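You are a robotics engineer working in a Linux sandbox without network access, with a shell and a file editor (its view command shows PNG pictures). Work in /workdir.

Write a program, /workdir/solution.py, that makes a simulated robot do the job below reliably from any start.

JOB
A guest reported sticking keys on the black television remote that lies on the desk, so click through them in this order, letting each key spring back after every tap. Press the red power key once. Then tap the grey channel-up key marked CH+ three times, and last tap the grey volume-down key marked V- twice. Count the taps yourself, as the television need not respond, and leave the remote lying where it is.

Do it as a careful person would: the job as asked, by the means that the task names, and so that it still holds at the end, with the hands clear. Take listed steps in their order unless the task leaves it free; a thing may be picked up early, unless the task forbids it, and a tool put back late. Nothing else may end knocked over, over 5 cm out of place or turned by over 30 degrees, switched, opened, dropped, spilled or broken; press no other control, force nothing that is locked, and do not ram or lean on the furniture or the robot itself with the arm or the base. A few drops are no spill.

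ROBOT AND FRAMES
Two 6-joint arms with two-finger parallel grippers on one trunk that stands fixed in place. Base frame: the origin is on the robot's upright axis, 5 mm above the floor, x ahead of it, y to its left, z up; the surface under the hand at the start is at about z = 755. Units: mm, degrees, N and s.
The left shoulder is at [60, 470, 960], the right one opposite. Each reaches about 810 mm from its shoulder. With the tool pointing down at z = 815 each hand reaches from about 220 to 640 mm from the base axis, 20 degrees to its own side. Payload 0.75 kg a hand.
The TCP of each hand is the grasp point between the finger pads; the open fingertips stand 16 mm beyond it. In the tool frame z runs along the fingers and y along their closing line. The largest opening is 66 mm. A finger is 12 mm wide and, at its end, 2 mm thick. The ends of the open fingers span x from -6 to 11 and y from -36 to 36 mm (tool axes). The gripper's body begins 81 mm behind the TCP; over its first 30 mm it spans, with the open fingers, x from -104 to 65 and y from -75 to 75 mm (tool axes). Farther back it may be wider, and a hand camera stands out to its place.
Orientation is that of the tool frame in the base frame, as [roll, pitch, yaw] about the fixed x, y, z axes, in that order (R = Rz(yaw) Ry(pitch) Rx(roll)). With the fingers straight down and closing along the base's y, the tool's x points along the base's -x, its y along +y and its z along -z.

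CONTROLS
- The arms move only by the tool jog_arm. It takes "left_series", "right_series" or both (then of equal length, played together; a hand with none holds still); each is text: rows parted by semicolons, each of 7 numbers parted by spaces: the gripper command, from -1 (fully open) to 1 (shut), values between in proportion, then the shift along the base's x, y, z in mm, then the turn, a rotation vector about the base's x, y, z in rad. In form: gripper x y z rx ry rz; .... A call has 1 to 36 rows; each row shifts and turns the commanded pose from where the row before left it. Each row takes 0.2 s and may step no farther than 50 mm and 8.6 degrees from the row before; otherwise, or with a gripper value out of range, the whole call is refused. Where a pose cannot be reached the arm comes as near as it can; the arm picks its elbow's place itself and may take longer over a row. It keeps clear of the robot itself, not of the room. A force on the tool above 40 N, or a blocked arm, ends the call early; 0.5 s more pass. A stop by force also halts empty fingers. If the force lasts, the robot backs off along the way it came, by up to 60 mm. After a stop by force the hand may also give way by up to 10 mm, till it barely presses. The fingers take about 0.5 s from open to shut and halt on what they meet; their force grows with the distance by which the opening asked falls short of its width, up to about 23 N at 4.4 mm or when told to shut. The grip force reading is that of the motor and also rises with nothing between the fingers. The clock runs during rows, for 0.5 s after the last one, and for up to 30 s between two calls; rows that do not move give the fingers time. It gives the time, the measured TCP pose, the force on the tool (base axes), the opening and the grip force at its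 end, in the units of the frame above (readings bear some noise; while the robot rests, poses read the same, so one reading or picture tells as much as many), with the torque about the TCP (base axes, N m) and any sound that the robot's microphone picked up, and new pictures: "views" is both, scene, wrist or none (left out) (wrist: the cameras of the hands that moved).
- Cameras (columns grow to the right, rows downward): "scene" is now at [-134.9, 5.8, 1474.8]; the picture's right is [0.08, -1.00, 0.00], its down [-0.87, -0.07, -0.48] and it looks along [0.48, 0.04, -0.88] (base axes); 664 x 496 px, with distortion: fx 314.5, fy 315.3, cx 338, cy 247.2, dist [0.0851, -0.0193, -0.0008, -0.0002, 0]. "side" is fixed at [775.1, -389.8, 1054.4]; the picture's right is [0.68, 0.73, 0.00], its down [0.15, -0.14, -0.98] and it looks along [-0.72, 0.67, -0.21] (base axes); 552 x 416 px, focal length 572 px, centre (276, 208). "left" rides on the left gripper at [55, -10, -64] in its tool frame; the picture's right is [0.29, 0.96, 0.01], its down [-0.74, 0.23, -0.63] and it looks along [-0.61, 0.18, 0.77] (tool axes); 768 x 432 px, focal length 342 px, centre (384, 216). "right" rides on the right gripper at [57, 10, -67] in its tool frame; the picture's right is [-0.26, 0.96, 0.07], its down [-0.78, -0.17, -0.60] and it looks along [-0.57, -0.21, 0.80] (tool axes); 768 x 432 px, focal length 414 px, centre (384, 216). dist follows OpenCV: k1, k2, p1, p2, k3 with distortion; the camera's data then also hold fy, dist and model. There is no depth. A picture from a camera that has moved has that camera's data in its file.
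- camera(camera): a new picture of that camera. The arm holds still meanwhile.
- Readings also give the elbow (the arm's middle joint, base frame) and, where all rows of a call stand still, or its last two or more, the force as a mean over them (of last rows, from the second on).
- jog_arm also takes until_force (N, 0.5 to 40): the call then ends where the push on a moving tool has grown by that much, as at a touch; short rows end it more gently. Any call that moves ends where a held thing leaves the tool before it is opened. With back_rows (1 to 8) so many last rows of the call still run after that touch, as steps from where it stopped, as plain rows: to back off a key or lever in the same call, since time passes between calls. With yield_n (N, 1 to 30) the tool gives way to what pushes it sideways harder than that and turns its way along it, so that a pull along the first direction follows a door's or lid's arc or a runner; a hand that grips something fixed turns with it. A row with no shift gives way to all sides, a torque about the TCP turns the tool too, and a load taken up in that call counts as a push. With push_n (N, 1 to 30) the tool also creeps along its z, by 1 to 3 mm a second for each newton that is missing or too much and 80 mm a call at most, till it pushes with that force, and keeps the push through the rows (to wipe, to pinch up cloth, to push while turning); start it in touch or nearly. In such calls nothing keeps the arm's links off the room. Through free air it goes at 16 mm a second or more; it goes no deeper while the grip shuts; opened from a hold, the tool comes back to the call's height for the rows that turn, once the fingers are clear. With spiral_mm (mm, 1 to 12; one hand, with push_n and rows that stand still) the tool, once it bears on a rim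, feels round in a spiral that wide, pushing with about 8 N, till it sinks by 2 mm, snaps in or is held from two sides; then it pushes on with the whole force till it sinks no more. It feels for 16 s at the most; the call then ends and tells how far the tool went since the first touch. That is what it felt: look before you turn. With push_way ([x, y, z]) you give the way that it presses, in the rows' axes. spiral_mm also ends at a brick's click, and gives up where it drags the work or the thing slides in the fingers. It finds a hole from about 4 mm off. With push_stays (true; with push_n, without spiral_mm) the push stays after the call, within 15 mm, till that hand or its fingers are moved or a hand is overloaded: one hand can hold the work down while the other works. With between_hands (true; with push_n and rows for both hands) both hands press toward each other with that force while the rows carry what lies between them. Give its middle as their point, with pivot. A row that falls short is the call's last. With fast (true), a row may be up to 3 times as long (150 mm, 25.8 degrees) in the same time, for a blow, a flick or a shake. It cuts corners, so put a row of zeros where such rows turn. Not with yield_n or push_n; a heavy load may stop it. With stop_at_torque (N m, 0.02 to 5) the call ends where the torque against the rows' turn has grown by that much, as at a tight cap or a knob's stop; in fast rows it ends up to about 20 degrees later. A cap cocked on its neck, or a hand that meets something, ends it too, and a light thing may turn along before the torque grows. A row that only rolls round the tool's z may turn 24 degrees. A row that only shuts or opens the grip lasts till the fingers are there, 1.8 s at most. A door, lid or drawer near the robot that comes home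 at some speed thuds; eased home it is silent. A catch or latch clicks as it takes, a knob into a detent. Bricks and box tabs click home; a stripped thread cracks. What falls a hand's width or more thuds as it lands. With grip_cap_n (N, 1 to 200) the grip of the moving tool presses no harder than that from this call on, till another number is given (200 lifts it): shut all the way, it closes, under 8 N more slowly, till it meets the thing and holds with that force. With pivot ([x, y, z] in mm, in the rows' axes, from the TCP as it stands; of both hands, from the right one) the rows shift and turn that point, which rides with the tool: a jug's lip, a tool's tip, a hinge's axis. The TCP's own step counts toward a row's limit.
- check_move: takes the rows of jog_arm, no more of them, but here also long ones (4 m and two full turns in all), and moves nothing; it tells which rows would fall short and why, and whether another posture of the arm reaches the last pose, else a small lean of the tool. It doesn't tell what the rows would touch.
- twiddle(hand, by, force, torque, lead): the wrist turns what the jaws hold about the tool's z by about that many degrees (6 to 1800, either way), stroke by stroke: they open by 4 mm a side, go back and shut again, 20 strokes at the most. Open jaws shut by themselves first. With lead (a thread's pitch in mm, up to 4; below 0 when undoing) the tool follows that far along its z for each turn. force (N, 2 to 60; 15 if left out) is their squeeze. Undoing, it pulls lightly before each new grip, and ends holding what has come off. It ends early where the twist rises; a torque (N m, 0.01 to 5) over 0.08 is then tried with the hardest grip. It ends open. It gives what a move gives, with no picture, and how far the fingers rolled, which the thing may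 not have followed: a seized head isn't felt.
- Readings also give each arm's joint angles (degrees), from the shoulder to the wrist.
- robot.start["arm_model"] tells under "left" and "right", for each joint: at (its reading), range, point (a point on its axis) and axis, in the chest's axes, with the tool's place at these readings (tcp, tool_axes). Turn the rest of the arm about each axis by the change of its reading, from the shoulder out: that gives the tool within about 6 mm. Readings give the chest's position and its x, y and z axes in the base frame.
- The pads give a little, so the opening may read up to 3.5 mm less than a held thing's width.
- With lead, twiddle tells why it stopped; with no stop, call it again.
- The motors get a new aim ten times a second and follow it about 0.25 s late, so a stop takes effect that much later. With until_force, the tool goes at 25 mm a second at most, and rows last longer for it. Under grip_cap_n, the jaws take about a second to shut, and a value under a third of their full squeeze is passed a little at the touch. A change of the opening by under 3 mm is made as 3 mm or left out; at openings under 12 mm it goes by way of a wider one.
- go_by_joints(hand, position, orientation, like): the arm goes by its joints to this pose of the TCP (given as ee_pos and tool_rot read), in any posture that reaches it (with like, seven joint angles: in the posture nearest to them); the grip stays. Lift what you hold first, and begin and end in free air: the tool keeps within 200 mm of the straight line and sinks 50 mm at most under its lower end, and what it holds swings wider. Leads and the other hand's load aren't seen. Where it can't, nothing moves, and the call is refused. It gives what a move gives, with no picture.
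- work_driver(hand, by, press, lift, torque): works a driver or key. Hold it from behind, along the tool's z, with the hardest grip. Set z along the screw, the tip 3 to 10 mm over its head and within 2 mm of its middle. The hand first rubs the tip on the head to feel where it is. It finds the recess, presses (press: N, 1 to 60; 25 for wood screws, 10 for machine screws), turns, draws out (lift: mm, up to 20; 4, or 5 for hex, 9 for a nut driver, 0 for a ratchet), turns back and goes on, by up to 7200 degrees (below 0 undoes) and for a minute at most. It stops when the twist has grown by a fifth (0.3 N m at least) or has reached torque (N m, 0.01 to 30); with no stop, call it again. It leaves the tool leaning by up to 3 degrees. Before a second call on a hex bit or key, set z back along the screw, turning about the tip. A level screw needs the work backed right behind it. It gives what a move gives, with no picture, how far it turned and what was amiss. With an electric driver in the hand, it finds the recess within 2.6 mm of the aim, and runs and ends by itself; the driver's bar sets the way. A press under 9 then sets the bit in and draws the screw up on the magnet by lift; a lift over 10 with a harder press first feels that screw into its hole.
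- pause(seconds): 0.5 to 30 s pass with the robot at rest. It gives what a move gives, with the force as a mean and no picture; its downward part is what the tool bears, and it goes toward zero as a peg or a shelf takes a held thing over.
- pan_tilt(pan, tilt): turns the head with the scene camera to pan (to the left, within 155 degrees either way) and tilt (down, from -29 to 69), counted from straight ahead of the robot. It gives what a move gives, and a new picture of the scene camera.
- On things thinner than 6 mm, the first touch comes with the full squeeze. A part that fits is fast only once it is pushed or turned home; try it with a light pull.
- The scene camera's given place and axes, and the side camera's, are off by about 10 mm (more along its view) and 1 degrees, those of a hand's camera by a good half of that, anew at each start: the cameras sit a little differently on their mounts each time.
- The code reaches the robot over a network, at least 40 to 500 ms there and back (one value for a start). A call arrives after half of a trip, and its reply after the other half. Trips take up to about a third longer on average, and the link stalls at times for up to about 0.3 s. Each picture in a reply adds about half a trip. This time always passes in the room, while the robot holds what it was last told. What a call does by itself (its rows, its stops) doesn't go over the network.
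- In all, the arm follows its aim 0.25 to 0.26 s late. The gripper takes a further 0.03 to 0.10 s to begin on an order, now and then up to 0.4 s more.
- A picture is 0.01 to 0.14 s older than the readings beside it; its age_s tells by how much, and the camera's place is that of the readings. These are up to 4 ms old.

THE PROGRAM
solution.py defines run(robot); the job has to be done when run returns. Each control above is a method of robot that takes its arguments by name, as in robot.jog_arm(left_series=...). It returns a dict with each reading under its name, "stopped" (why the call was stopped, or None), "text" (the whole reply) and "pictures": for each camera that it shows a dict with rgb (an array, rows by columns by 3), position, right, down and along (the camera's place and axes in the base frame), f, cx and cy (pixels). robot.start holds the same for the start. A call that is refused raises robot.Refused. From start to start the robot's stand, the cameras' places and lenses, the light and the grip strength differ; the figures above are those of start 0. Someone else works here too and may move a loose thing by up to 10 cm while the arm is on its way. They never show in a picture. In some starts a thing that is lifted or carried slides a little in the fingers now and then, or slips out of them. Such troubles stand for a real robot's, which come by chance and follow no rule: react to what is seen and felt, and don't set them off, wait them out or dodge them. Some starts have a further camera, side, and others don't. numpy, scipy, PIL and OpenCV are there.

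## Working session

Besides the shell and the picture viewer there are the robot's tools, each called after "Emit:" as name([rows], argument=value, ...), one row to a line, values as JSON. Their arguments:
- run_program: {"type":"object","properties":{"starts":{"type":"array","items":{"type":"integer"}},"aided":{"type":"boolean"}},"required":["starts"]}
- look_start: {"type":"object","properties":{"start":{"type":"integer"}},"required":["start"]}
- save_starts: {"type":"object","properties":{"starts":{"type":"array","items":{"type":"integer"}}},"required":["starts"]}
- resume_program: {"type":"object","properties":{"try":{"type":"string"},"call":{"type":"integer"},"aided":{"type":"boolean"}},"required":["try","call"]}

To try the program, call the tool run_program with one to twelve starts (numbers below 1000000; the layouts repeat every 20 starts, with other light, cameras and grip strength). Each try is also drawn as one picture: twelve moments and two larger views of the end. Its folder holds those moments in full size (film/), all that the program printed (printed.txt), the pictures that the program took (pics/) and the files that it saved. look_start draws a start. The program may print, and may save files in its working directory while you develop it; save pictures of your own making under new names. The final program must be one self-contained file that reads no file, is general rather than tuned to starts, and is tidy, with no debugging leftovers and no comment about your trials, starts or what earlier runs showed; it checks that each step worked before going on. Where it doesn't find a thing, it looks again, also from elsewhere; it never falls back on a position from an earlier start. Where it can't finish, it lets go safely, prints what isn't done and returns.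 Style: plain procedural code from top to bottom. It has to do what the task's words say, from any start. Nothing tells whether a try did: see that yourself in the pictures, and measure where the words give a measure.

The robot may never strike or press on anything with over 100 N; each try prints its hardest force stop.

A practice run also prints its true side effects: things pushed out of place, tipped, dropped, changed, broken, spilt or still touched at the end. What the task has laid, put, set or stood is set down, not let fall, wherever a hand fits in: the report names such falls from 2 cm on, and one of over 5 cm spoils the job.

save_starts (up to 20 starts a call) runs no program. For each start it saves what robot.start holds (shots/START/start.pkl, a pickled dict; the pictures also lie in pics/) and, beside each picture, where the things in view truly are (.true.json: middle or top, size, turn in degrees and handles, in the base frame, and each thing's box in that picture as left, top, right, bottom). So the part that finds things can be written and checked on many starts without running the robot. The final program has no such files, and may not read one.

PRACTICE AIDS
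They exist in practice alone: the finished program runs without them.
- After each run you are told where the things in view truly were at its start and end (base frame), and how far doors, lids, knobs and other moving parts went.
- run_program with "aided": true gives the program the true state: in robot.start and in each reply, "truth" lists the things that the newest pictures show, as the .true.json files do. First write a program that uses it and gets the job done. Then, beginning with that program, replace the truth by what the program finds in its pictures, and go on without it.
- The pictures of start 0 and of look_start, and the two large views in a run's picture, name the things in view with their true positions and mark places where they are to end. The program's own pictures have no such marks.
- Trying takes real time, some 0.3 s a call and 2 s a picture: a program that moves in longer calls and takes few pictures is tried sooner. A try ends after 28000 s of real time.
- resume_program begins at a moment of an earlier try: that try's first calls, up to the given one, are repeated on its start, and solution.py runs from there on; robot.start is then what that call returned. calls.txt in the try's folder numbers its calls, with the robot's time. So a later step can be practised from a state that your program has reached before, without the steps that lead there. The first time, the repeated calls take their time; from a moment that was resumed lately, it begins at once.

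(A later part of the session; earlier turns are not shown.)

View /workdir/m_scene.png

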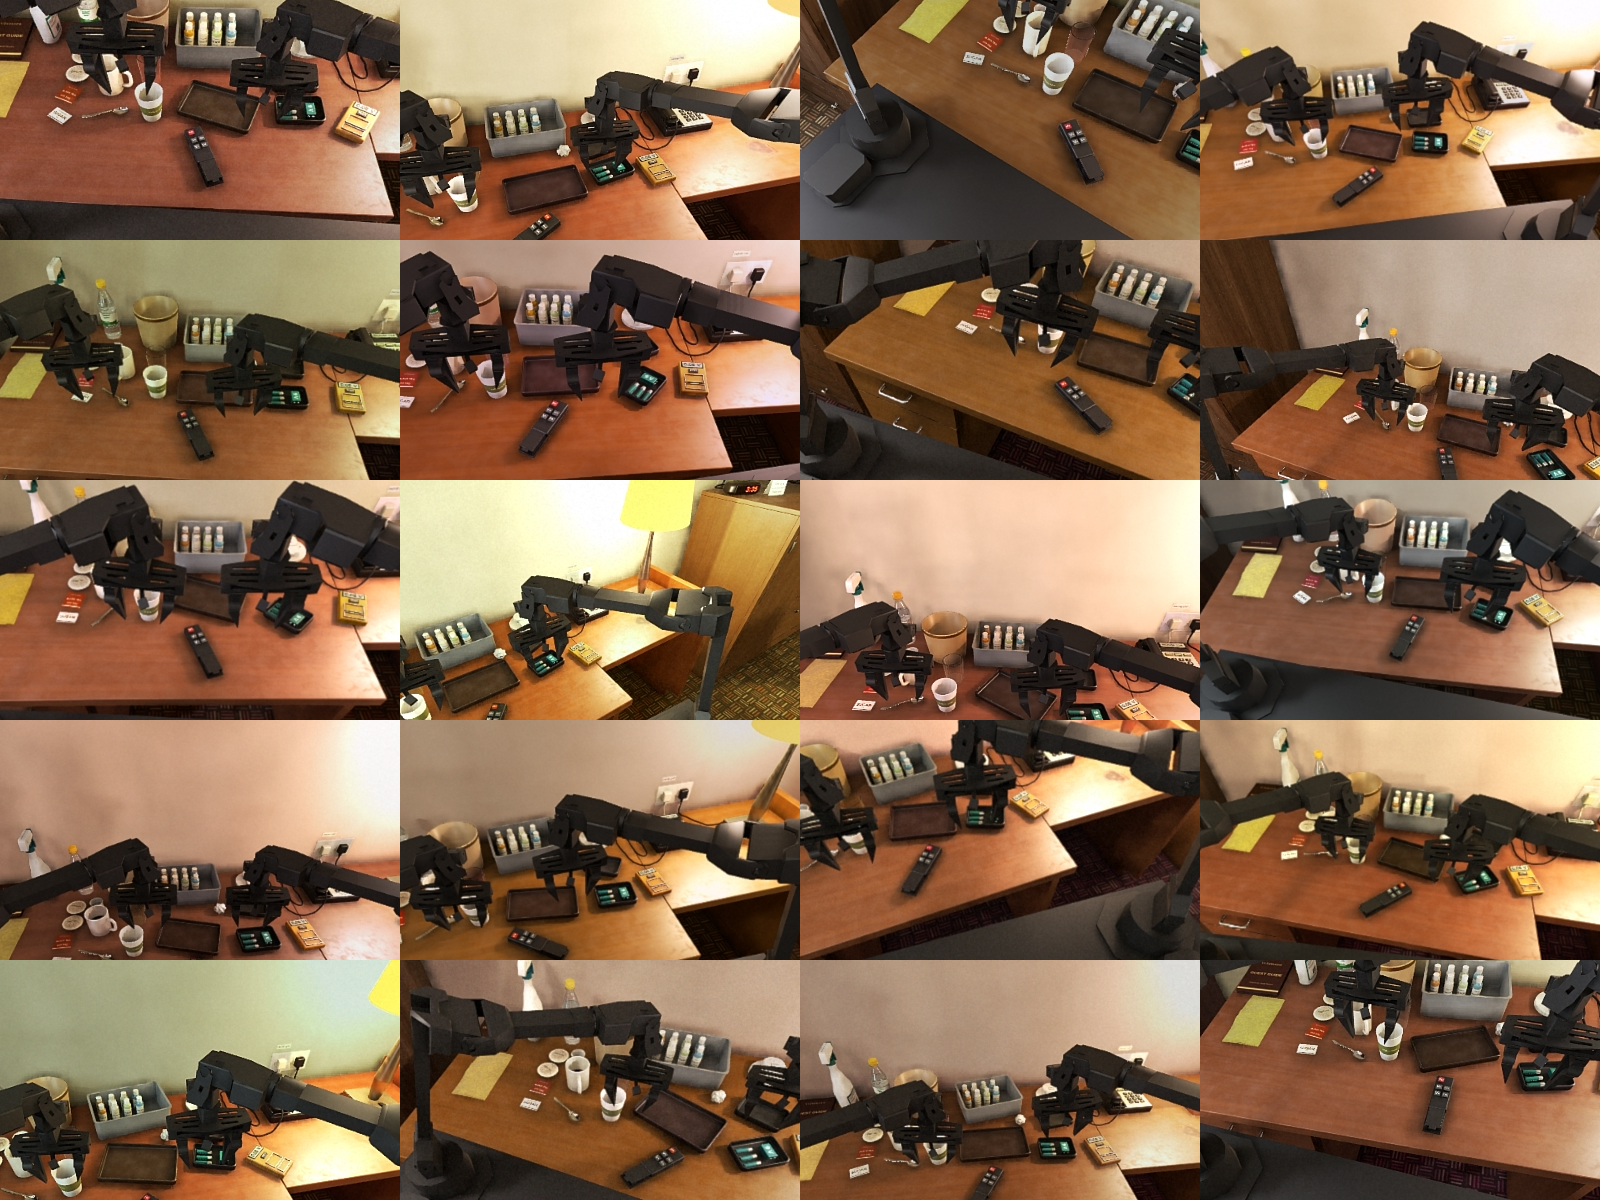

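View /workdir/m_right.png

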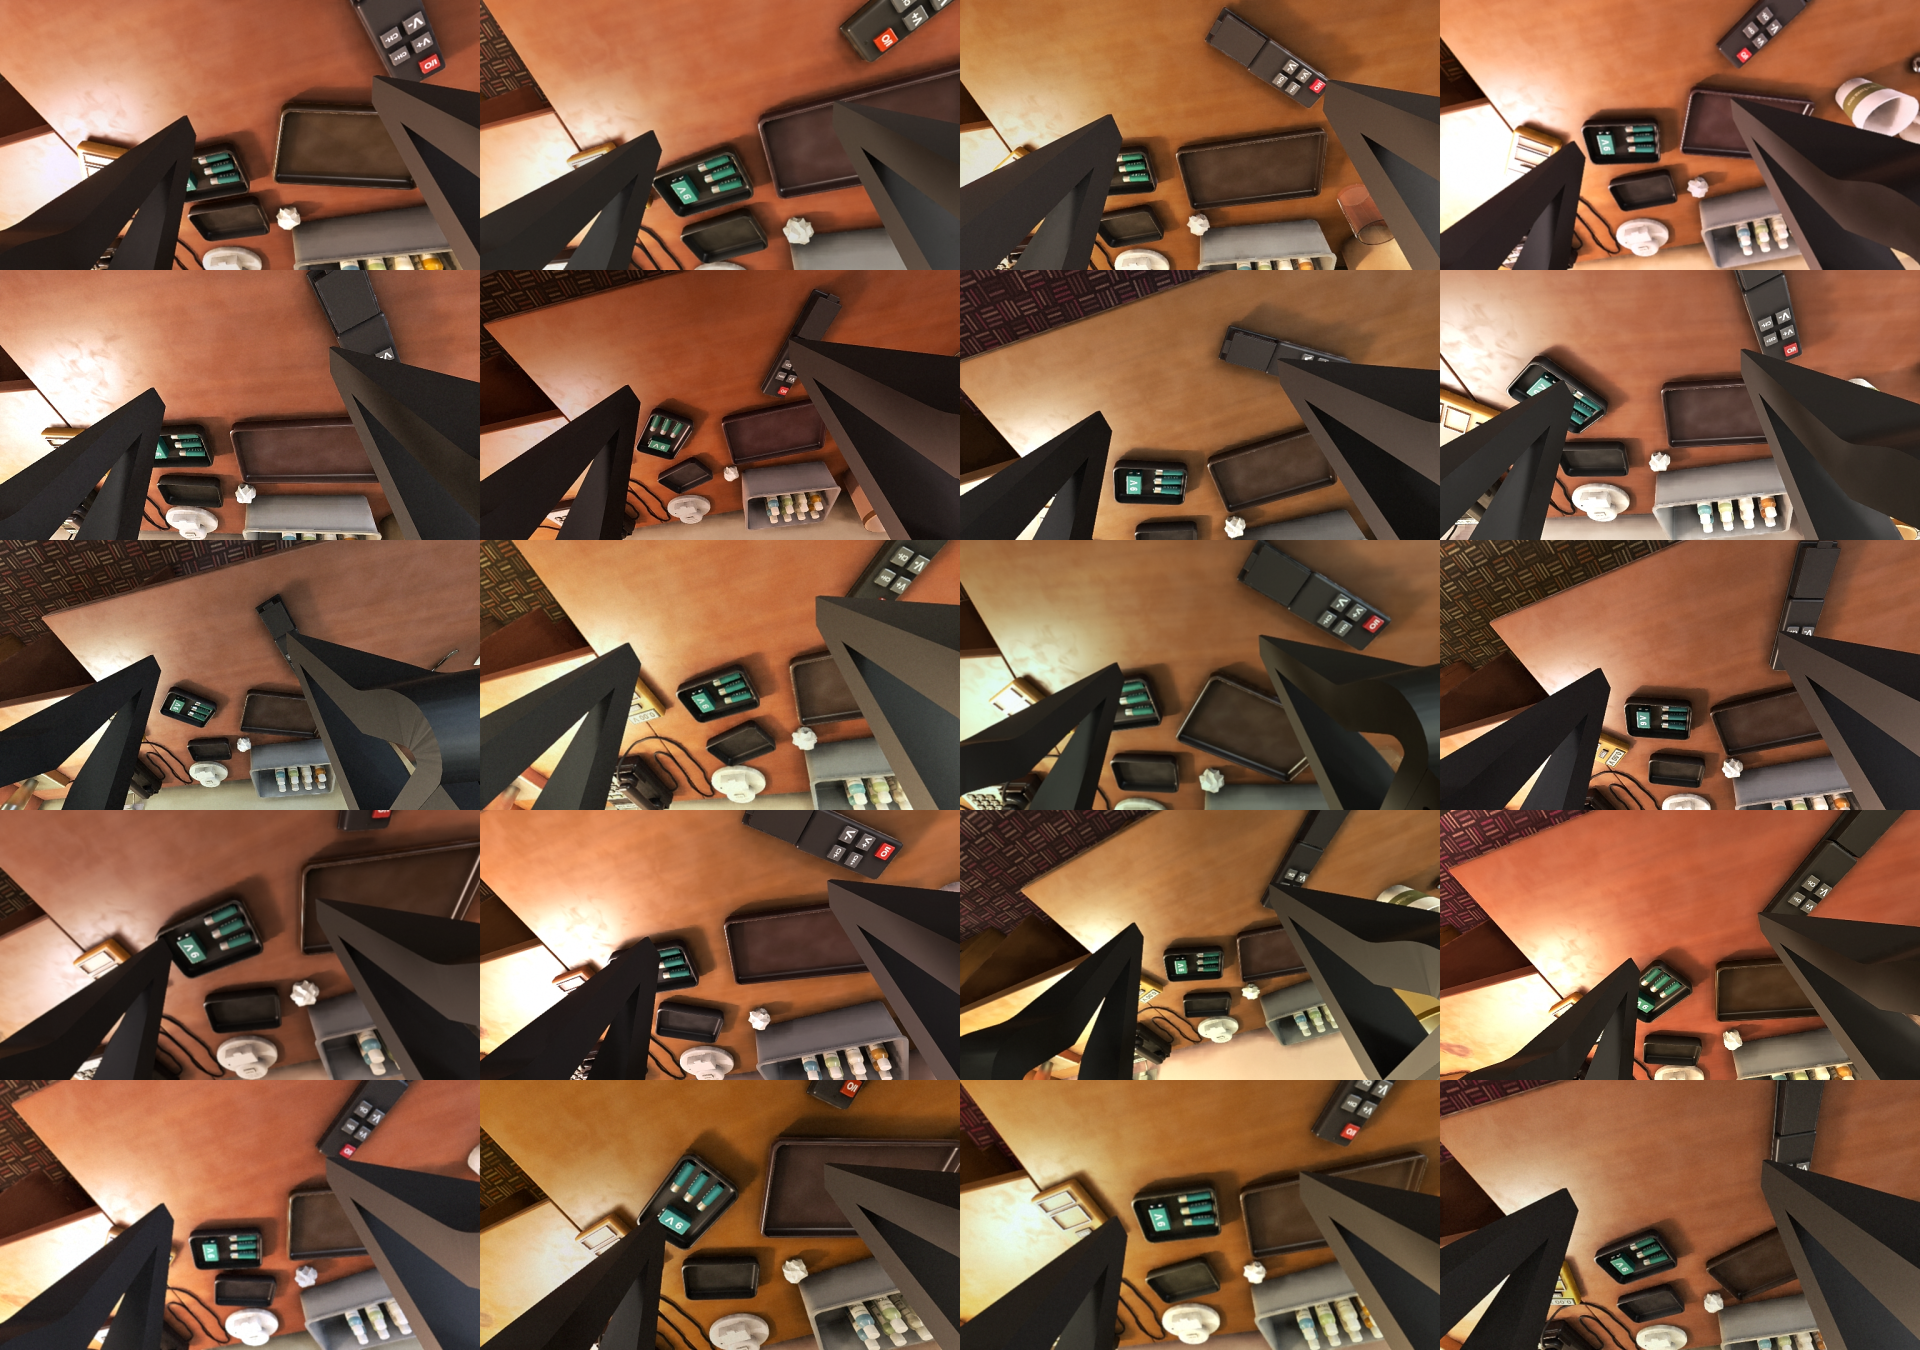

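View /workdir/m_left.png

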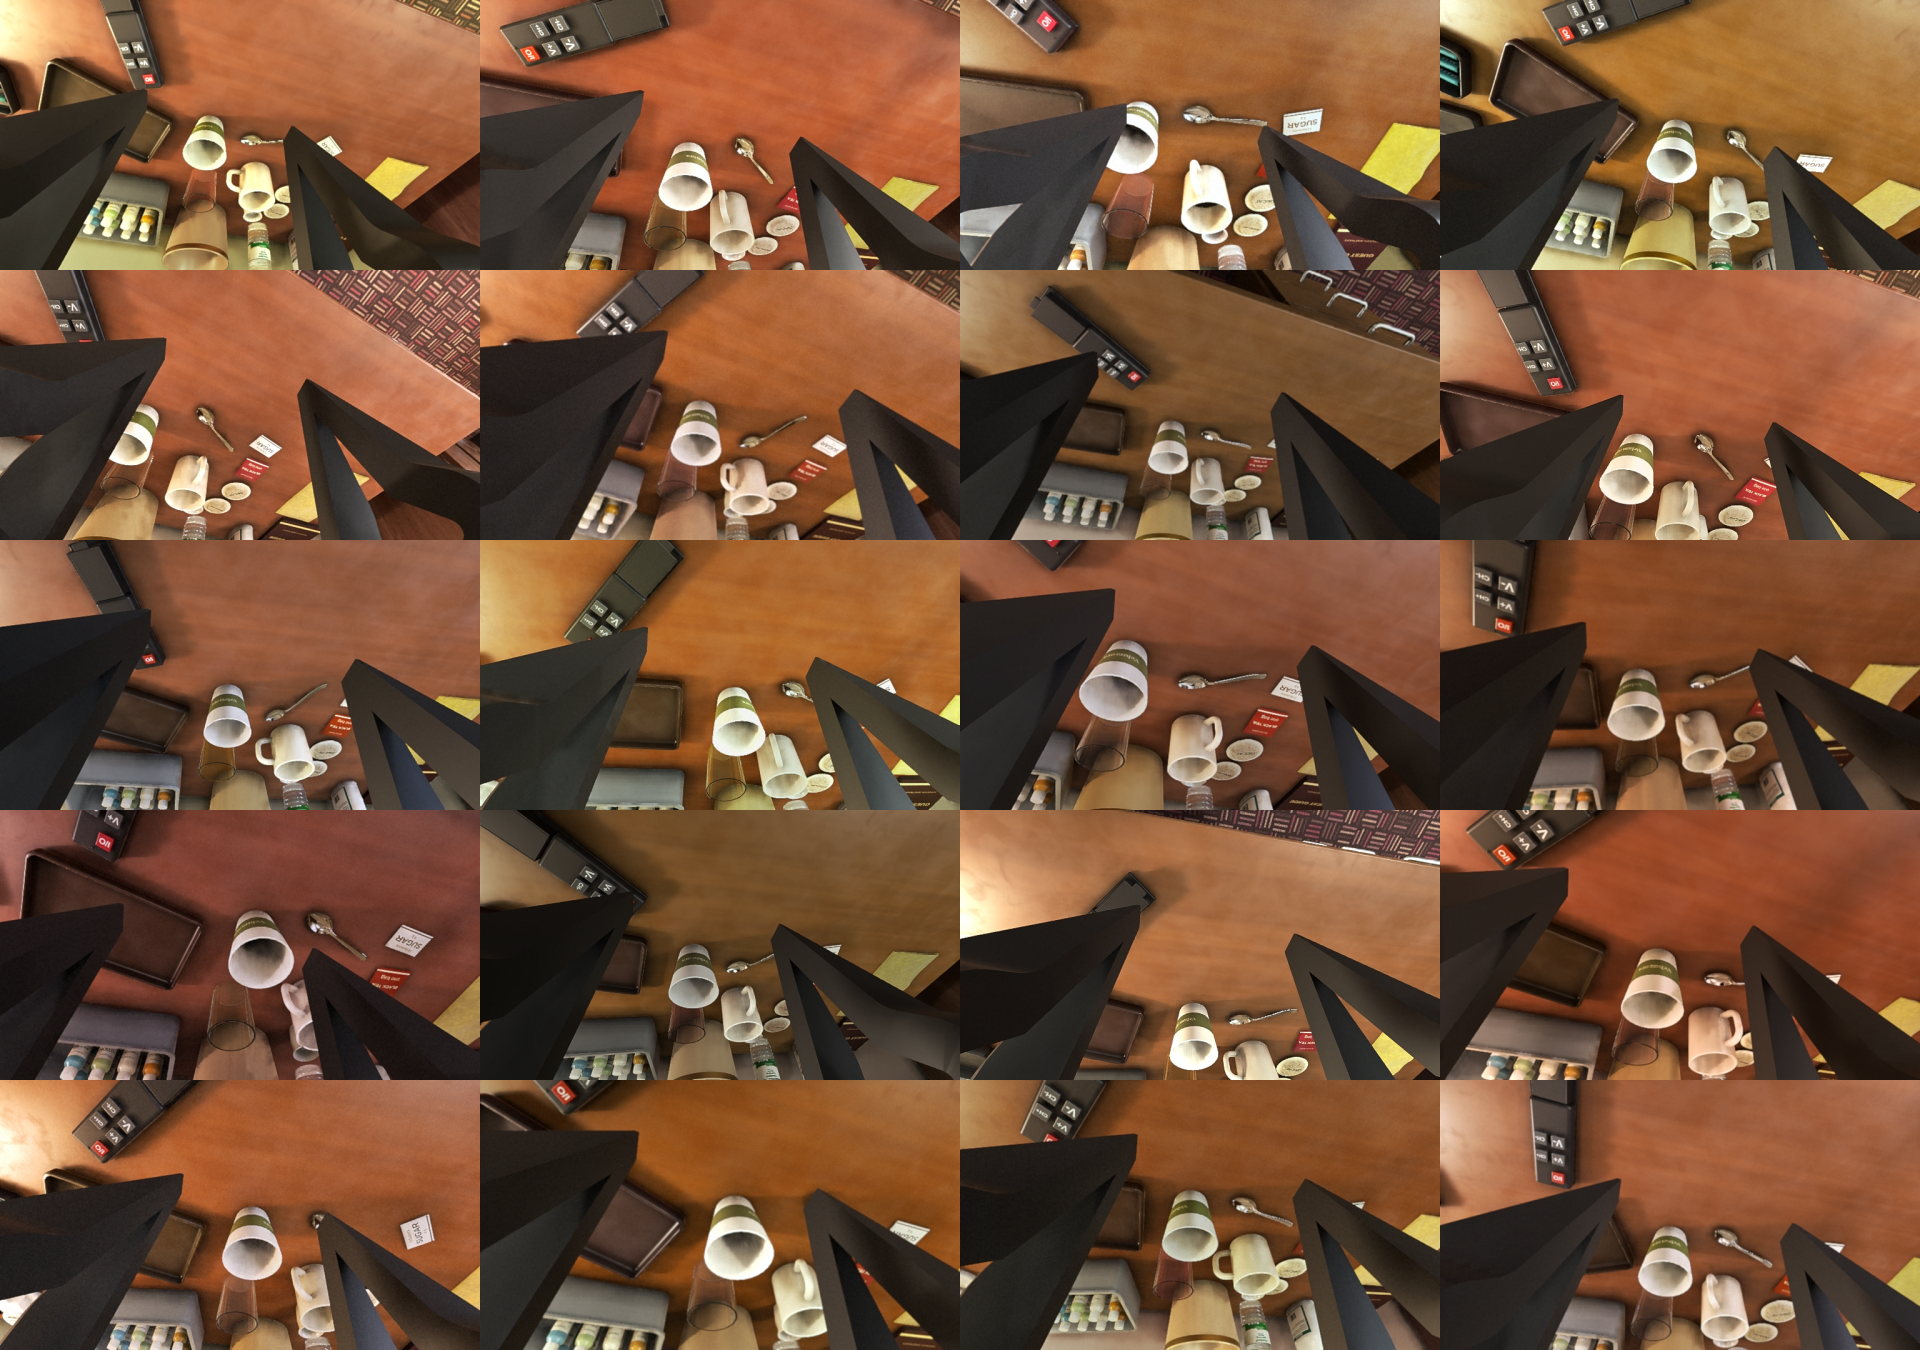

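```bash
cd /workdir; cat > solution.py <<'E'
import numpy as np, pickle
from scipy.spatial.transform import Rotation as Rot
def run(robot):
    log=[]
    H='right'
    def T(r): return {t['name']:t for t in (r['truth']['things'] if isinstance(r['truth'],dict) else r['truth'])}
    def jog(rows,**k):
        r=robot.jog_arm(**{H+'_series':'; '.join(' '.join('%.4f'%v for v in x) for x in rows)},**k)
        log.append((rows,k,r))
        t=T(r) if r.get('truth') else {}
        print(len(log),np.sum(rows,0)[1:4].round(1),k,r['t'],r[H+'_ee_pos'],r[H+'_tool_rot'],r[H+'_ft_force'],r[H+'_opening'],r['stopped'],{n[18:]:v['now'] for n,v in t.items() if 'key' in n},[l for l in r['text'].split('\n') if not l.startswith(('left_','right_','t:','chest','head'))])
        return r
    th=T(robot.start)
    key=np.array(th['television remote power key']['handles'][0])
    print(key)
    p=np.array(robot.start[H+'_ee_pos'])
    r=robot.jog_arm(left_series=';'.join(['-1 0 30 0 0 0 0']*4)); print(r['text'])
    d=key+[0,0,116]-p
    r=jog([[-1,*(d/8),0,0,0]]*8,views='both')
    r=jog([[0,0,0,0,0,0,0]]*3,views='wrist')
    r=jog([[1,0,0,0,0,0,0]]*3,views='wrist')
    r=jog([[1,0,0,-10,0,0,0]]*4,views='wrist')
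    r=jog([[1,0,0,-10,0,0,0]]*3,views='both')
    robot.camera(camera='side')
    for i in range(22):
        r=jog([[1,0,0,-2,0,0,0]]+[[1,0,0,0,0,0,0]]*2,views='wrist')
        if r['stopped'] or abs(r[H+'_ft_force'][2])>25: break
    robot.camera(camera='side')
    for i in range(8):
        r=jog([[1,0,0,4,0,0,0]]+[[1,0,0,0,0,0,0]]*2,views='wrist')
    r=jog([[1,0,0,20,0,0,0]]*4,views='both')
    pickle.dump(log,open('log.pkl','wb'))
E
```

```text
(no output)
```

Emit:
run_program(starts=[0], aided=true)

```text
start 0: the program ran to its end; ended at 46 s after 39 calls; force stops 0; side effects: none; picture: runs/002_start0/film.png
truly, at the start (base frame, mm): television remote power key middle [445.0, 52.0, 780.0], slid to -0.0 (shut 0.0, open 2.0); television remote channel up key middle [427.0, 22.0, 780.0], slid to -0.0 (shut 0.0, open 2.0); television remote volume down key middle [396.0, 33.0, 780.0], slid to -0.0 (shut 0.0, open 2.0); remote battery cover middle [322.0, -10.0, 774.0], turned to -0.0 degrees (shut 0.0, open 115.0); television remote channel down key middle [405.0, 13.0, 780.0], slid to -0.0 (shut 0.0, open 2.0); television remote middle [380.0, 14.0, 766.0], turned -67.0 degrees; television remote volume up key middle [418.0, 42.0, 780.0], slid to -0.0 (shut 0.0, open 2.0); teal battery middle [528.0, -227.0, 766.0], turned -86.0 degrees; amenity tray middle [565.0, -23.0, 766.0], turned -108.0 degrees; teal battery middle [552.0, -227.0, 766.0], turned -86.0 degrees; paper coffee cup middle [527.0, 176.0, 800.0], turned -51.0 degrees; teal battery middle [578.0, -226.0, 766.0], turned -91.0 degrees; fresh battery dish middle [560.0, -258.0, 767.0], turned -89.0 degrees; teal nine-volt battery middle [561.0, -290.0, 767.0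], turned -179.0 degrees; teaspoon middle [517.0, 315.0, 762.0], turned -77.0 degrees; crumpled paper ball middle [704.0, -144.0, 771.0], turned -171.0 degrees
truly, at the end (base frame, mm): television remote power key middle [445.0, 52.0, 780.0], slid to -0.0 (shut 0.0, open 2.0); television remote channel up key middle [427.0, 22.0, 780.0], slid to -0.0 (shut 0.0, open 2.0); television remote volume down key middle [396.0, 33.0, 780.0], slid to -0.0 (shut 0.0, open 2.0); television remote channel down key middle [405.0, 13.0, 780.0], slid to -0.0 (shut 0.0, open 2.0); television remote volume up key middle [418.0, 42.0, 780.0], slid to -0.0 (shut 0.0, open 2.0); television remote middle [380.0, 14.0, 766.0], turned -67.0 degrees; remote battery cover middle [322.0, -10.0, 774.0], turned to -0.0 degrees (shut 0.0, open 115.0); amenity tray middle [565.0, -23.0, 766.0], turned -108.0 degrees; paper coffee cup middle [527.0, 176.0, 800.0], turned -51.0 degrees; teal battery middle [528.0, -227.0, 766.0], turned -86.0 degrees; teal battery middle [552.0, -227.0, 766.0], turned -86.0 degrees; teal battery middle [578.0, -226.0, 766.0], turned -91.0 degrees; fresh battery dish middle [560.0, -258.0, 767.0], turned -89.0 degrees; teaspoon middle [517.0, 315.0, 762.0], turned -77.0 degrees; water glass middle [674.0, 197.0, 800.0], turned -167.0 degrees; teal nine-volt battery middle [561.0, -290.0, 767.0], turned -179.0 degrees
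truly, parts that move: television remote power key slides from 0 (shut) to 2 (open) mm: -0 at the start, -0 to -0 on the way, -0 at the end; television remote channel up key slides from 0 (shut) to 2 (open) mm: -0 at the start, -0 to -0 on the way, -0 at the end; television remote volume down key slides from 0 (shut) to 2 (open) mm: -0 at the start, -0 to -0 on the way, -0 at the end; remote battery cover turns from 0 (shut) to 115 (open) degrees: -0 at the start, -0 to -0 on the way, -0 at the end; television remote channel down key slides from 0 (shut) to 2 (open) mm: -0 at the start, -0 to -0 on the way, -0 at the end; television remote volume up key slides from 0 (shut) to 2 (open) mm: -0 at the start, -0 to -0 on the way, -0 at the end
'volume down key': -0.0, 'channel down key': -0.0, 'volume up key': -0.0} ["right joints allow a turn about the tool's z of: [120.0, -220.0]"]
29 [0 0 4] {'views': 'wrist'} 37.3 [404.1, -9.4, 819.6] [-179.1, -0.7, 179.9] [-11.0, -16.4, -1.3] 0.0 None {'power key': -0.0, 'channel up key': -0.0, 'volume down key': -0.0, 'channel down key': -0.0, 'volume up key': -0.0} ["right joints allow a turn about the tool's z of: [120.0, -220.0]"]
30 [0 0 4] {'views': 'wrist'} 38.5 [404.3, -9.4, 822.0] [-179.0, -0.8, 179.9] [-11.6, -16.1, -2.0] 0.0 None {'power key': -0.0, 'channel up key': -0.0, 'volume down key': -0.0, 'channel down key': -0.0, 'volume up key': -0.0} ["right joints allow a turn about the tool's z of: [120.0, -220.0]"]
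31 [0 0 4] {'views': 'wrist'} 39.6 [404.2, -9.4, 824.3] [-178.8, -0.9, 179.9] [-9.0, -14.5, -2.5] 0.0 None {'power key': -0.0, 'channel up key': -0.0, 'volume down key': -0.0, 'channel down key': -0.0, 'volume up key': -0.0} ["right joints allow a turn about the tool's z of: [120.0, -220.0]"]
32 [0 0 4] {'views': 'wrist'} 40.8 [404.2, -8.8, 827.6] [-178.8, -0.9, 179.9] [-9.9, -13.9, -3.8] 0.0 None {'power key': -0.0, 'channel up key': -0.0, 'volume down key': -0.0, 'channel down key': -0.0, 'volume up key': -0.0} ["right joints allow a turn about the tool's z of: [120.0, -220.0]"]
33 [0 0 4] {'views': 'wrist'} 42.0 [404.1, -9.2, 829.9] [-178.6, -1.0, 179.9] [-7.8, -11.7, -4.7] 0.0 None {'power key': -0.0, 'channel up key': -0.0, 'volume down key': -0.0, 'channel down key': -0.0, 'volume up key': -0.0} ["right joints allow a turn about the tool's z of: [120.0, -220.0]"]
34 [0 0 4] {'views': 'wrist'} 43.2 [404.0, -9.4, 832.5] [-178.5, -1.1, 179.9] [-7.7, -10.7, -4.3] 0.0 None {'power key': -0.0, 'channel up key': -0.0, 'volume down key': -0.0, 'channel down key': -0.0, 'volume up key': -0.0} ["right joints allow a turn about the tool's z of: [120.0, -220.0]"]
35 [0 0 4] {'views': 'wrist'} 44.4 [403.5, -10.1, 833.6] [-178.3, -1.3, 179.9] [-5.8, -7.6, -4.8] 0.0 None {'power key': -0.0, 'channel up key': -0.0, 'volume down key': -0.0, 'channel down key': -0.0, 'volume up key': -0.0} ["right joints allow a turn about the tool's z of: [120.0, -220.0]"]
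36 [ 0  0 80] {'views': 'both'} 45.9 [406.2, -6.0, 931.4] [-179.7, -0.2, -179.9] [-9.9, -14.1, -1.7] 0.0 None {'power key': -0.0, 'channel up key': -0.0, 'volume down key': -0.0, 'channel down key': -0.0, 'volume up key': -0.0} ["right joints allow a turn about the tool's z of: [120.0, -220.0]"]
```

```bash
cd /workdir; ls runs/002_start0 runs/002_start0/pics | head -120; cut -c1-200 runs/002_start0/printed.txt; head -20 runs/002_start0/calls.txt | cut -c1-250
```

```text
runs/002_start0:
calls.txt
film
film.png
log.pkl
pics
printed.txt
solution.py

runs/002_start0/pics:
000_left.json
000_left.png
000_right.json
000_right.png
000_scene.json
000_scene.png
000_side.json
000_side.png
002_right.json
002_right.png
002_scene.json
002_scene.png
003_right.json
003_right.png
004_right.json
004_right.png
005_right.json
005_right.png
006_right.json
006_right.png
006_scene.json
006_scene.png
007_side.json
007_side.png
008_right.json
008_right.png
009_right.json
009_right.png
010_right.json
010_right.png
011_right.json
011_right.png
012_right.json
012_right.png
014_right.json
014_right.png
015_right.json
015_right.png
016_right.json
016_right.png
017_right.json
017_right.png
018_right.json
018_right.png
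020_right.json
020_right.png
021_right.json
021_right.png
022_right.json
022_right.png
023_right.json
023_right.png
024_right.json
024_right.png
026_right.json
026_right.png
027_right.json
027_right.png
028_right.json
028_right.png
029_right.json
029_right.png
030_right.json
030_right.png
032_right.json
032_right.png
033_right.json
033_right.png
034_side.json
034_side.png
035_right.json
035_right.png
036_right.json
036_right.png
037_right.json
037_right.png
039_right.json
039_right.png
040_right.json
040_right.png
041_right.json
041_right.png
042_right.json
042_right.png
043_right.json
043_right.png
045_right.json
045_right.png
045_scene.json
045_scene.png
[445.  52. 783.]
t: 1.4
left_ee_pos: [315.2, 281.0, 1058.8]
left_tool_rot: [179.3, -1.3, -180.0]
left_ft_force: [10.4, -8.5, 5.4]
left_wrist_torque: [0.32, 0.28, 0.03]
left_opening: 66.0
left_grasp_force: 0.1
left_joint angles: [36.4, -7.0, 0.0, 98.2, 0.2, 90.3, 36.4]
left_elbow: [77.9, 456.0, 1264.9]
right_ee_pos: [338.1, -105.3, 988.6]
right_tool_rot: [-179.4, -0.5, -180.0]
right_ft_force: [-1.4, -1.7, -0.4]
right_wrist_torque: [-0.04, 0.06, -0.01]
right_opening: 66.0
right_grasp_force: 0.0
right_joint angles: [52.6, 21.0, 0.0, 74.9, 0.1, 84.9, 52.6]
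right_elbow: [158.8, -340.1, 1219.0]
left joints allow a turn about the tool's z of: [210.0, -130.0]
chest position: [-0.3, 0.1, 960.1]
chest axes: [[1.0, 0.0, 0.0], [0.0, 1.0, 0.0], [0.0, 0.0, 1.0]]
head pan, tilt: [4.6, 61.3]
1 [106.9 157.3 -89.6] {'views': 'both'} 3.2 [407.5, -5.9, 932.7] [-179.8, -0.1, 180.0] [-5.7, -9.2, 0.0] 66.0 None {'power key': -0.0, 'channel up key': -0.0, 'volume down key': -0.0, 'channel down ke
2 [0 0 0] {'views': 'wrist'} 4.6 [407.0, -6.0, 932.5] [-179.7, -0.2, 180.0] [-2.7, -5.1, 1.4] 33.0 None {'power key': -0.0, 'channel up key': -0.0, 'volume down key': -0.0, 'channel down key': -0.0, '
3 [0 0 0] {'views': 'wrist'} 6.0 [407.0, -6.0, 932.6] [-179.7, -0.2, 180.0] [-2.9, -3.6, 2.1] 0.0 None {'power key': -0.0, 'channel up key': -0.0, 'volume down key': -0.0, 'channel down key': -0.0, 'v
4 [  0   0 -40] {'views': 'wrist'} 7.4 [404.7, -8.9, 871.1] [-177.9, -1.6, 179.9] [21.4, 28.3, 0.3] 0.0 None {'power key': -0.0, 'channel up key': -0.0, 'volume down key': -0.0, 'channel down key': -0
5 [  0   0 -30] {'views': 'both'} 8.6 [403.7, -10.2, 843.1] [-178.0, -1.5, 179.9] [19.7, 25.0, -1.5] 0.0 None {'power key': -0.0, 'channel up key': -0.0, 'volume down key': -0.0, 'channel down key': -
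6 [ 0  0 -2] {'views': 'wrist'} 9.9 [403.4, -10.9, 840.5] [-177.9, -1.6, 179.9] [1.2, 2.3, -5.2] 0.0 None {'power key': -0.0, 'channel up key': -0.0, 'volume down key': -0.0, 'channel down key': -0.0,
7 [ 0  0 -2] {'views': 'wrist'} 11.1 [403.6, -10.7, 840.5] [-178.0, -1.5, 179.9] [10.1, 12.3, -1.7] 0.0 None {'power key': -0.0, 'channel up key': -0.0, 'volume down key': -0.0, 'channel down key': -0
8 [ 0  0 -2] {'views': 'wrist'} 12.3 [403.7, -10.6, 840.5] [-178.0, -1.5, 179.9] [5.5, 7.4, -1.9] 0.0 None {'power key': -0.0, 'channel up key': -0.0, 'volume down key': -0.0, 'channel down key': -0.0
9 [ 0  0 -2] {'views': 'wrist'} 13.4 [403.9, -10.2, 837.6] [-178.2, -1.4, 179.9] [17.7, 23.8, -1.2] 0.0 None {'power key': -0.0, 'channel up key': -0.0, 'volume down key': -0.0, 'channel down key': -0
10 [ 0  0 -2] {'views': 'wrist'} 14.6 [404.0, -10.0, 836.5] [-178.2, -1.3, 179.9] [17.3, 22.5, -0.8] 0.0 None {'power key': -0.0, 'channel up key': -0.0, 'volume down key': -0.0, 'channel down key': -
11 [ 0  0 -2] {'views': 'wrist'} 15.8 [404.3, -9.7, 836.0] [-178.3, -1.3, 179.9] [16.6, 21.6, 0.5] 0.0 None {'power key': -0.0, 'channel up key': -0.0, 'volume down key': -0.0, 'channel down key': -0.
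12 [ 0  0 -2] {'views': 'wrist'} 17.0 [404.6, -9.3, 836.0] [-178.5, -1.2, 179.9] [15.0, 20.8, 0.7] 0.0 None {'power key': -0.0, 'channel up key': -0.0, 'volume down key': -0.0, 'channel down key': -0.
13 [ 0  0 -2] {'views': 'wrist'} 18.2 [403.8, -10.4, 832.3] [-178.3, -1.3, 179.9] [3.1, 2.9, -2.4] 0.0 None {'power key': -0.0, 'channel up key': -0.0, 'volume down key': -0.0, 'channel down key': -0.
14 [ 0  0 -2] {'views': 'wrist'} 19.4 [403.8, -10.2, 830.5] [-178.4, -1.2, 179.9] [15.2, 20.5, -1.1] 0.0 None {'power key': -0.0, 'channel up key': -0.0, 'volume down key': -0.0, 'channel down key': -
15 [ 0  0 -2] {'views': 'wrist'} 20.6 [403.9, -10.2, 830.5] [-178.4, -1.2, 179.9] [0.7, 0.3, -1.4] 0.0 None {'power key': -0.0, 'channel up key': -0.0, 'volume down key': -0.0, 'channel down key': -0.
16 [ 0  0 -2] {'views': 'wrist'} 21.8 [404.4, -9.6, 830.7] [-178.6, -1.1, 179.9] [4.3, 4.6, -0.4] 0.0 None {'power key': -0.0, 'channel up key': -0.0, 'volume down key': -0.0, 'channel down key': -0.0
17 [ 0  0 -2] {'views': 'wrist'} 22.9 [404.8, -8.9, 829.5] [-178.8, -0.9, 179.9] [9.9, 11.8, 1.5] 0.0 None {'power key': -0.0, 'channel up key': -0.0, 'volume down key': -0.0, 'channel down key': -0.0
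18 [ 0  0 -2] {'views': 'wrist'} 24.1 [404.8, -8.9, 827.8] [-178.9, -0.9, 179.9] [11.0, 14.7, 1.4] 0.0 None {'power key': -0.0, 'channel up key': -0.0, 'volume down key': -0.0, 'channel down key': -0.
19 [ 0  0 -2] {'views': 'wrist'} 25.3 [404.8, -8.9, 827.9] [-178.9, -0.9, 179.9] [-0.1, -0.6, 0.1] 0.0 None {'power key': -0.0, 'channel up key': -0.0, 'volume down key': -0.0, 'channel down key': -0.
20 [ 0  0 -2] {'views': 'wrist'} 26.5 [404.8, -9.1, 824.7] [-179.0, -0.8, 179.9] [10.4, 12.8, 2.4] 0.0 None {'power key': -0.0, 'channel up key': -0.0, 'volume down key': -0.0, 'channel down key': -0.
21 [ 0  0 -2] {'views': 'wrist'} 27.7 [405.1, -8.6, 824.5] [-179.1, -0.7, 179.9] [9.1, 11.7, 2.2] 0.0 None {'power key': -0.0, 'channel up key': -0.0, 'volume down key': -0.0, 'channel down key': -0.0
22 [ 0  0 -2] {'views': 'wrist'} 28.9 [404.6, -9.8, 821.9] [-179.0, -0.8, 179.9] [7.5, 8.3, 0.9] 0.0 None {'power key': -0.0, 'channel up key': -0.0, 'volume down key': -0.0, 'channel down key': -0.0,
23 [ 0  0 -2] {'views': 'wrist'} 30.1 [404.8, -9.3, 821.0] [-179.1, -0.7, 179.9] [10.2, 11.7, 2.5] 0.0 None {'power key': -0.0, 'channel up key': -0.0, 'volume down key': -0.0, 'channel down key': -0.
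24 [ 0  0 -2] {'views': 'wrist'} 31.2 [404.9, -9.4, 819.7] [-179.1, -0.7, 179.9] [9.2, 11.4, 2.8] 0.0 None {'power key': -0.0, 'channel up key': -0.0, 'volume down key': -0.0, 'channel down key': -0.0
25 [ 0  0 -2] {'views': 'wrist'} 32.4 [404.9, -9.4, 819.7] [-179.1, -0.7, 179.9] [-12.5, -16.9, -0.1] 0.0 None {'power key': -0.0, 'channel up key': -0.0, 'volume down key': -0.0, 'channel down key': 
26 [ 0  0 -2] {'views': 'wrist'} 33.6 [405.2, -9.0, 819.7] [-179.2, -0.6, 179.9] [-10.3, -13.3, 2.7] 0.0 None {'power key': -0.0, 'channel up key': -0.0, 'volume down key': -0.0, 'channel down key': -
27 [ 0  0 -2] {'views': 'wrist'} 34.8 [405.9, -8.0, 819.2] [-179.5, -0.4, 179.9] [5.1, 6.7, 3.5] 0.0 None {'power key': -0.0, 'channel up key': -0.0, 'volume down key': -0.0, 'channel down key': -0.0,
28 [0 0 4] {'views': 'wrist'} 36.1 [405.5, -7.7, 819.2] [-179.5, -0.4, 179.9] [-9.4, -14.0, 0.3] 0.0 None {'power key': -0.0, 'channel up key': -0.0, 'volume down key': -0.0, 'channel down key': -0.0,
29 [0 0 4] {'views': 'wrist'} 37.3 [404.1, -9.4, 819.6] [-179.1, -0.7, 179.9] [-11.0, -16.4, -1.3] 0.0 None {'power key': -0.0, 'channel up key': -0.0, 'volume down key': -0.0, 'channel down key': -0.
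30 [0 0 4] {'views': 'wrist'} 38.5 [404.3, -9.4, 822.0] [-179.0, -0.8, 179.9] [-11.6, -16.1, -2.0] 0.0 None {'power key': -0.0, 'channel up key': -0.0, 'volume down key': -0.0, 'channel down key': -0.
31 [0 0 4] {'views': 'wrist'} 39.6 [404.2, -9.4, 824.3] [-178.8, -0.9, 179.9] [-9.0, -14.5, -2.5] 0.0 None {'power key': -0.0, 'channel up key': -0.0, 'volume down key': -0.0, 'channel down key': -0.0
32 [0 0 4] {'views': 'wrist'} 40.8 [404.2, -8.8, 827.6] [-178.8, -0.9, 179.9] [-9.9, -13.9, -3.8] 0.0 None {'power key': -0.0, 'channel up key': -0.0, 'volume down key': -0.0, 'channel down key': -0.0
33 [0 0 4] {'views': 'wrist'} 42.0 [404.1, -9.2, 829.9] [-178.6, -1.0, 179.9] [-7.8, -11.7, -4.7] 0.0 None {'power key': -0.0, 'channel up key': -0.0, 'volume down key': -0.0, 'channel down key': -0.0
34 [0 0 4] {'views': 'wrist'} 43.2 [404.0, -9.4, 832.5] [-178.5, -1.1, 179.9] [-7.7, -10.7, -4.3] 0.0 None {'power key': -0.0, 'channel up key': -0.0, 'volume down key': -0.0, 'channel down key': -0.0
35 [0 0 4] {'views': 'wrist'} 44.4 [403.5, -10.1, 833.6] [-178.3, -1.3, 179.9] [-5.8, -7.6, -4.8] 0.0 None {'power key': -0.0, 'channel up key': -0.0, 'volume down key': -0.0, 'channel down key': -0.0
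36 [ 0  0 80] {'views': 'both'} 45.9 [406.2, -6.0, 931.4] [-179.7, -0.2, -179.9] [-9.9, -14.1, -1.7] 0.0 None {'power key': -0.0, 'channel up key': -0.0, 'volume down key': -0.0, 'channel down key': -
1 1.4 s jog_arm
2 3.2 s jog_arm
3 4.6 s jog_arm
4 6.0 s jog_arm
5 7.4 s jog_arm
6 8.6 s jog_arm
7 8.7 s camera
8 9.9 s jog_arm
9 11.1 s jog_arm
10 12.3 s jog_arm
11 13.4 s jog_arm
12 14.6 s jog_arm
13 15.8 s jog_arm
14 17.0 s jog_arm
15 18.2 s jog_arm
16 19.4 s jog_arm
17 20.6 s jog_arm
18 21.8 s jog_arm
19 22.9 s jog_arm
20 24.1 s jog_arm
```

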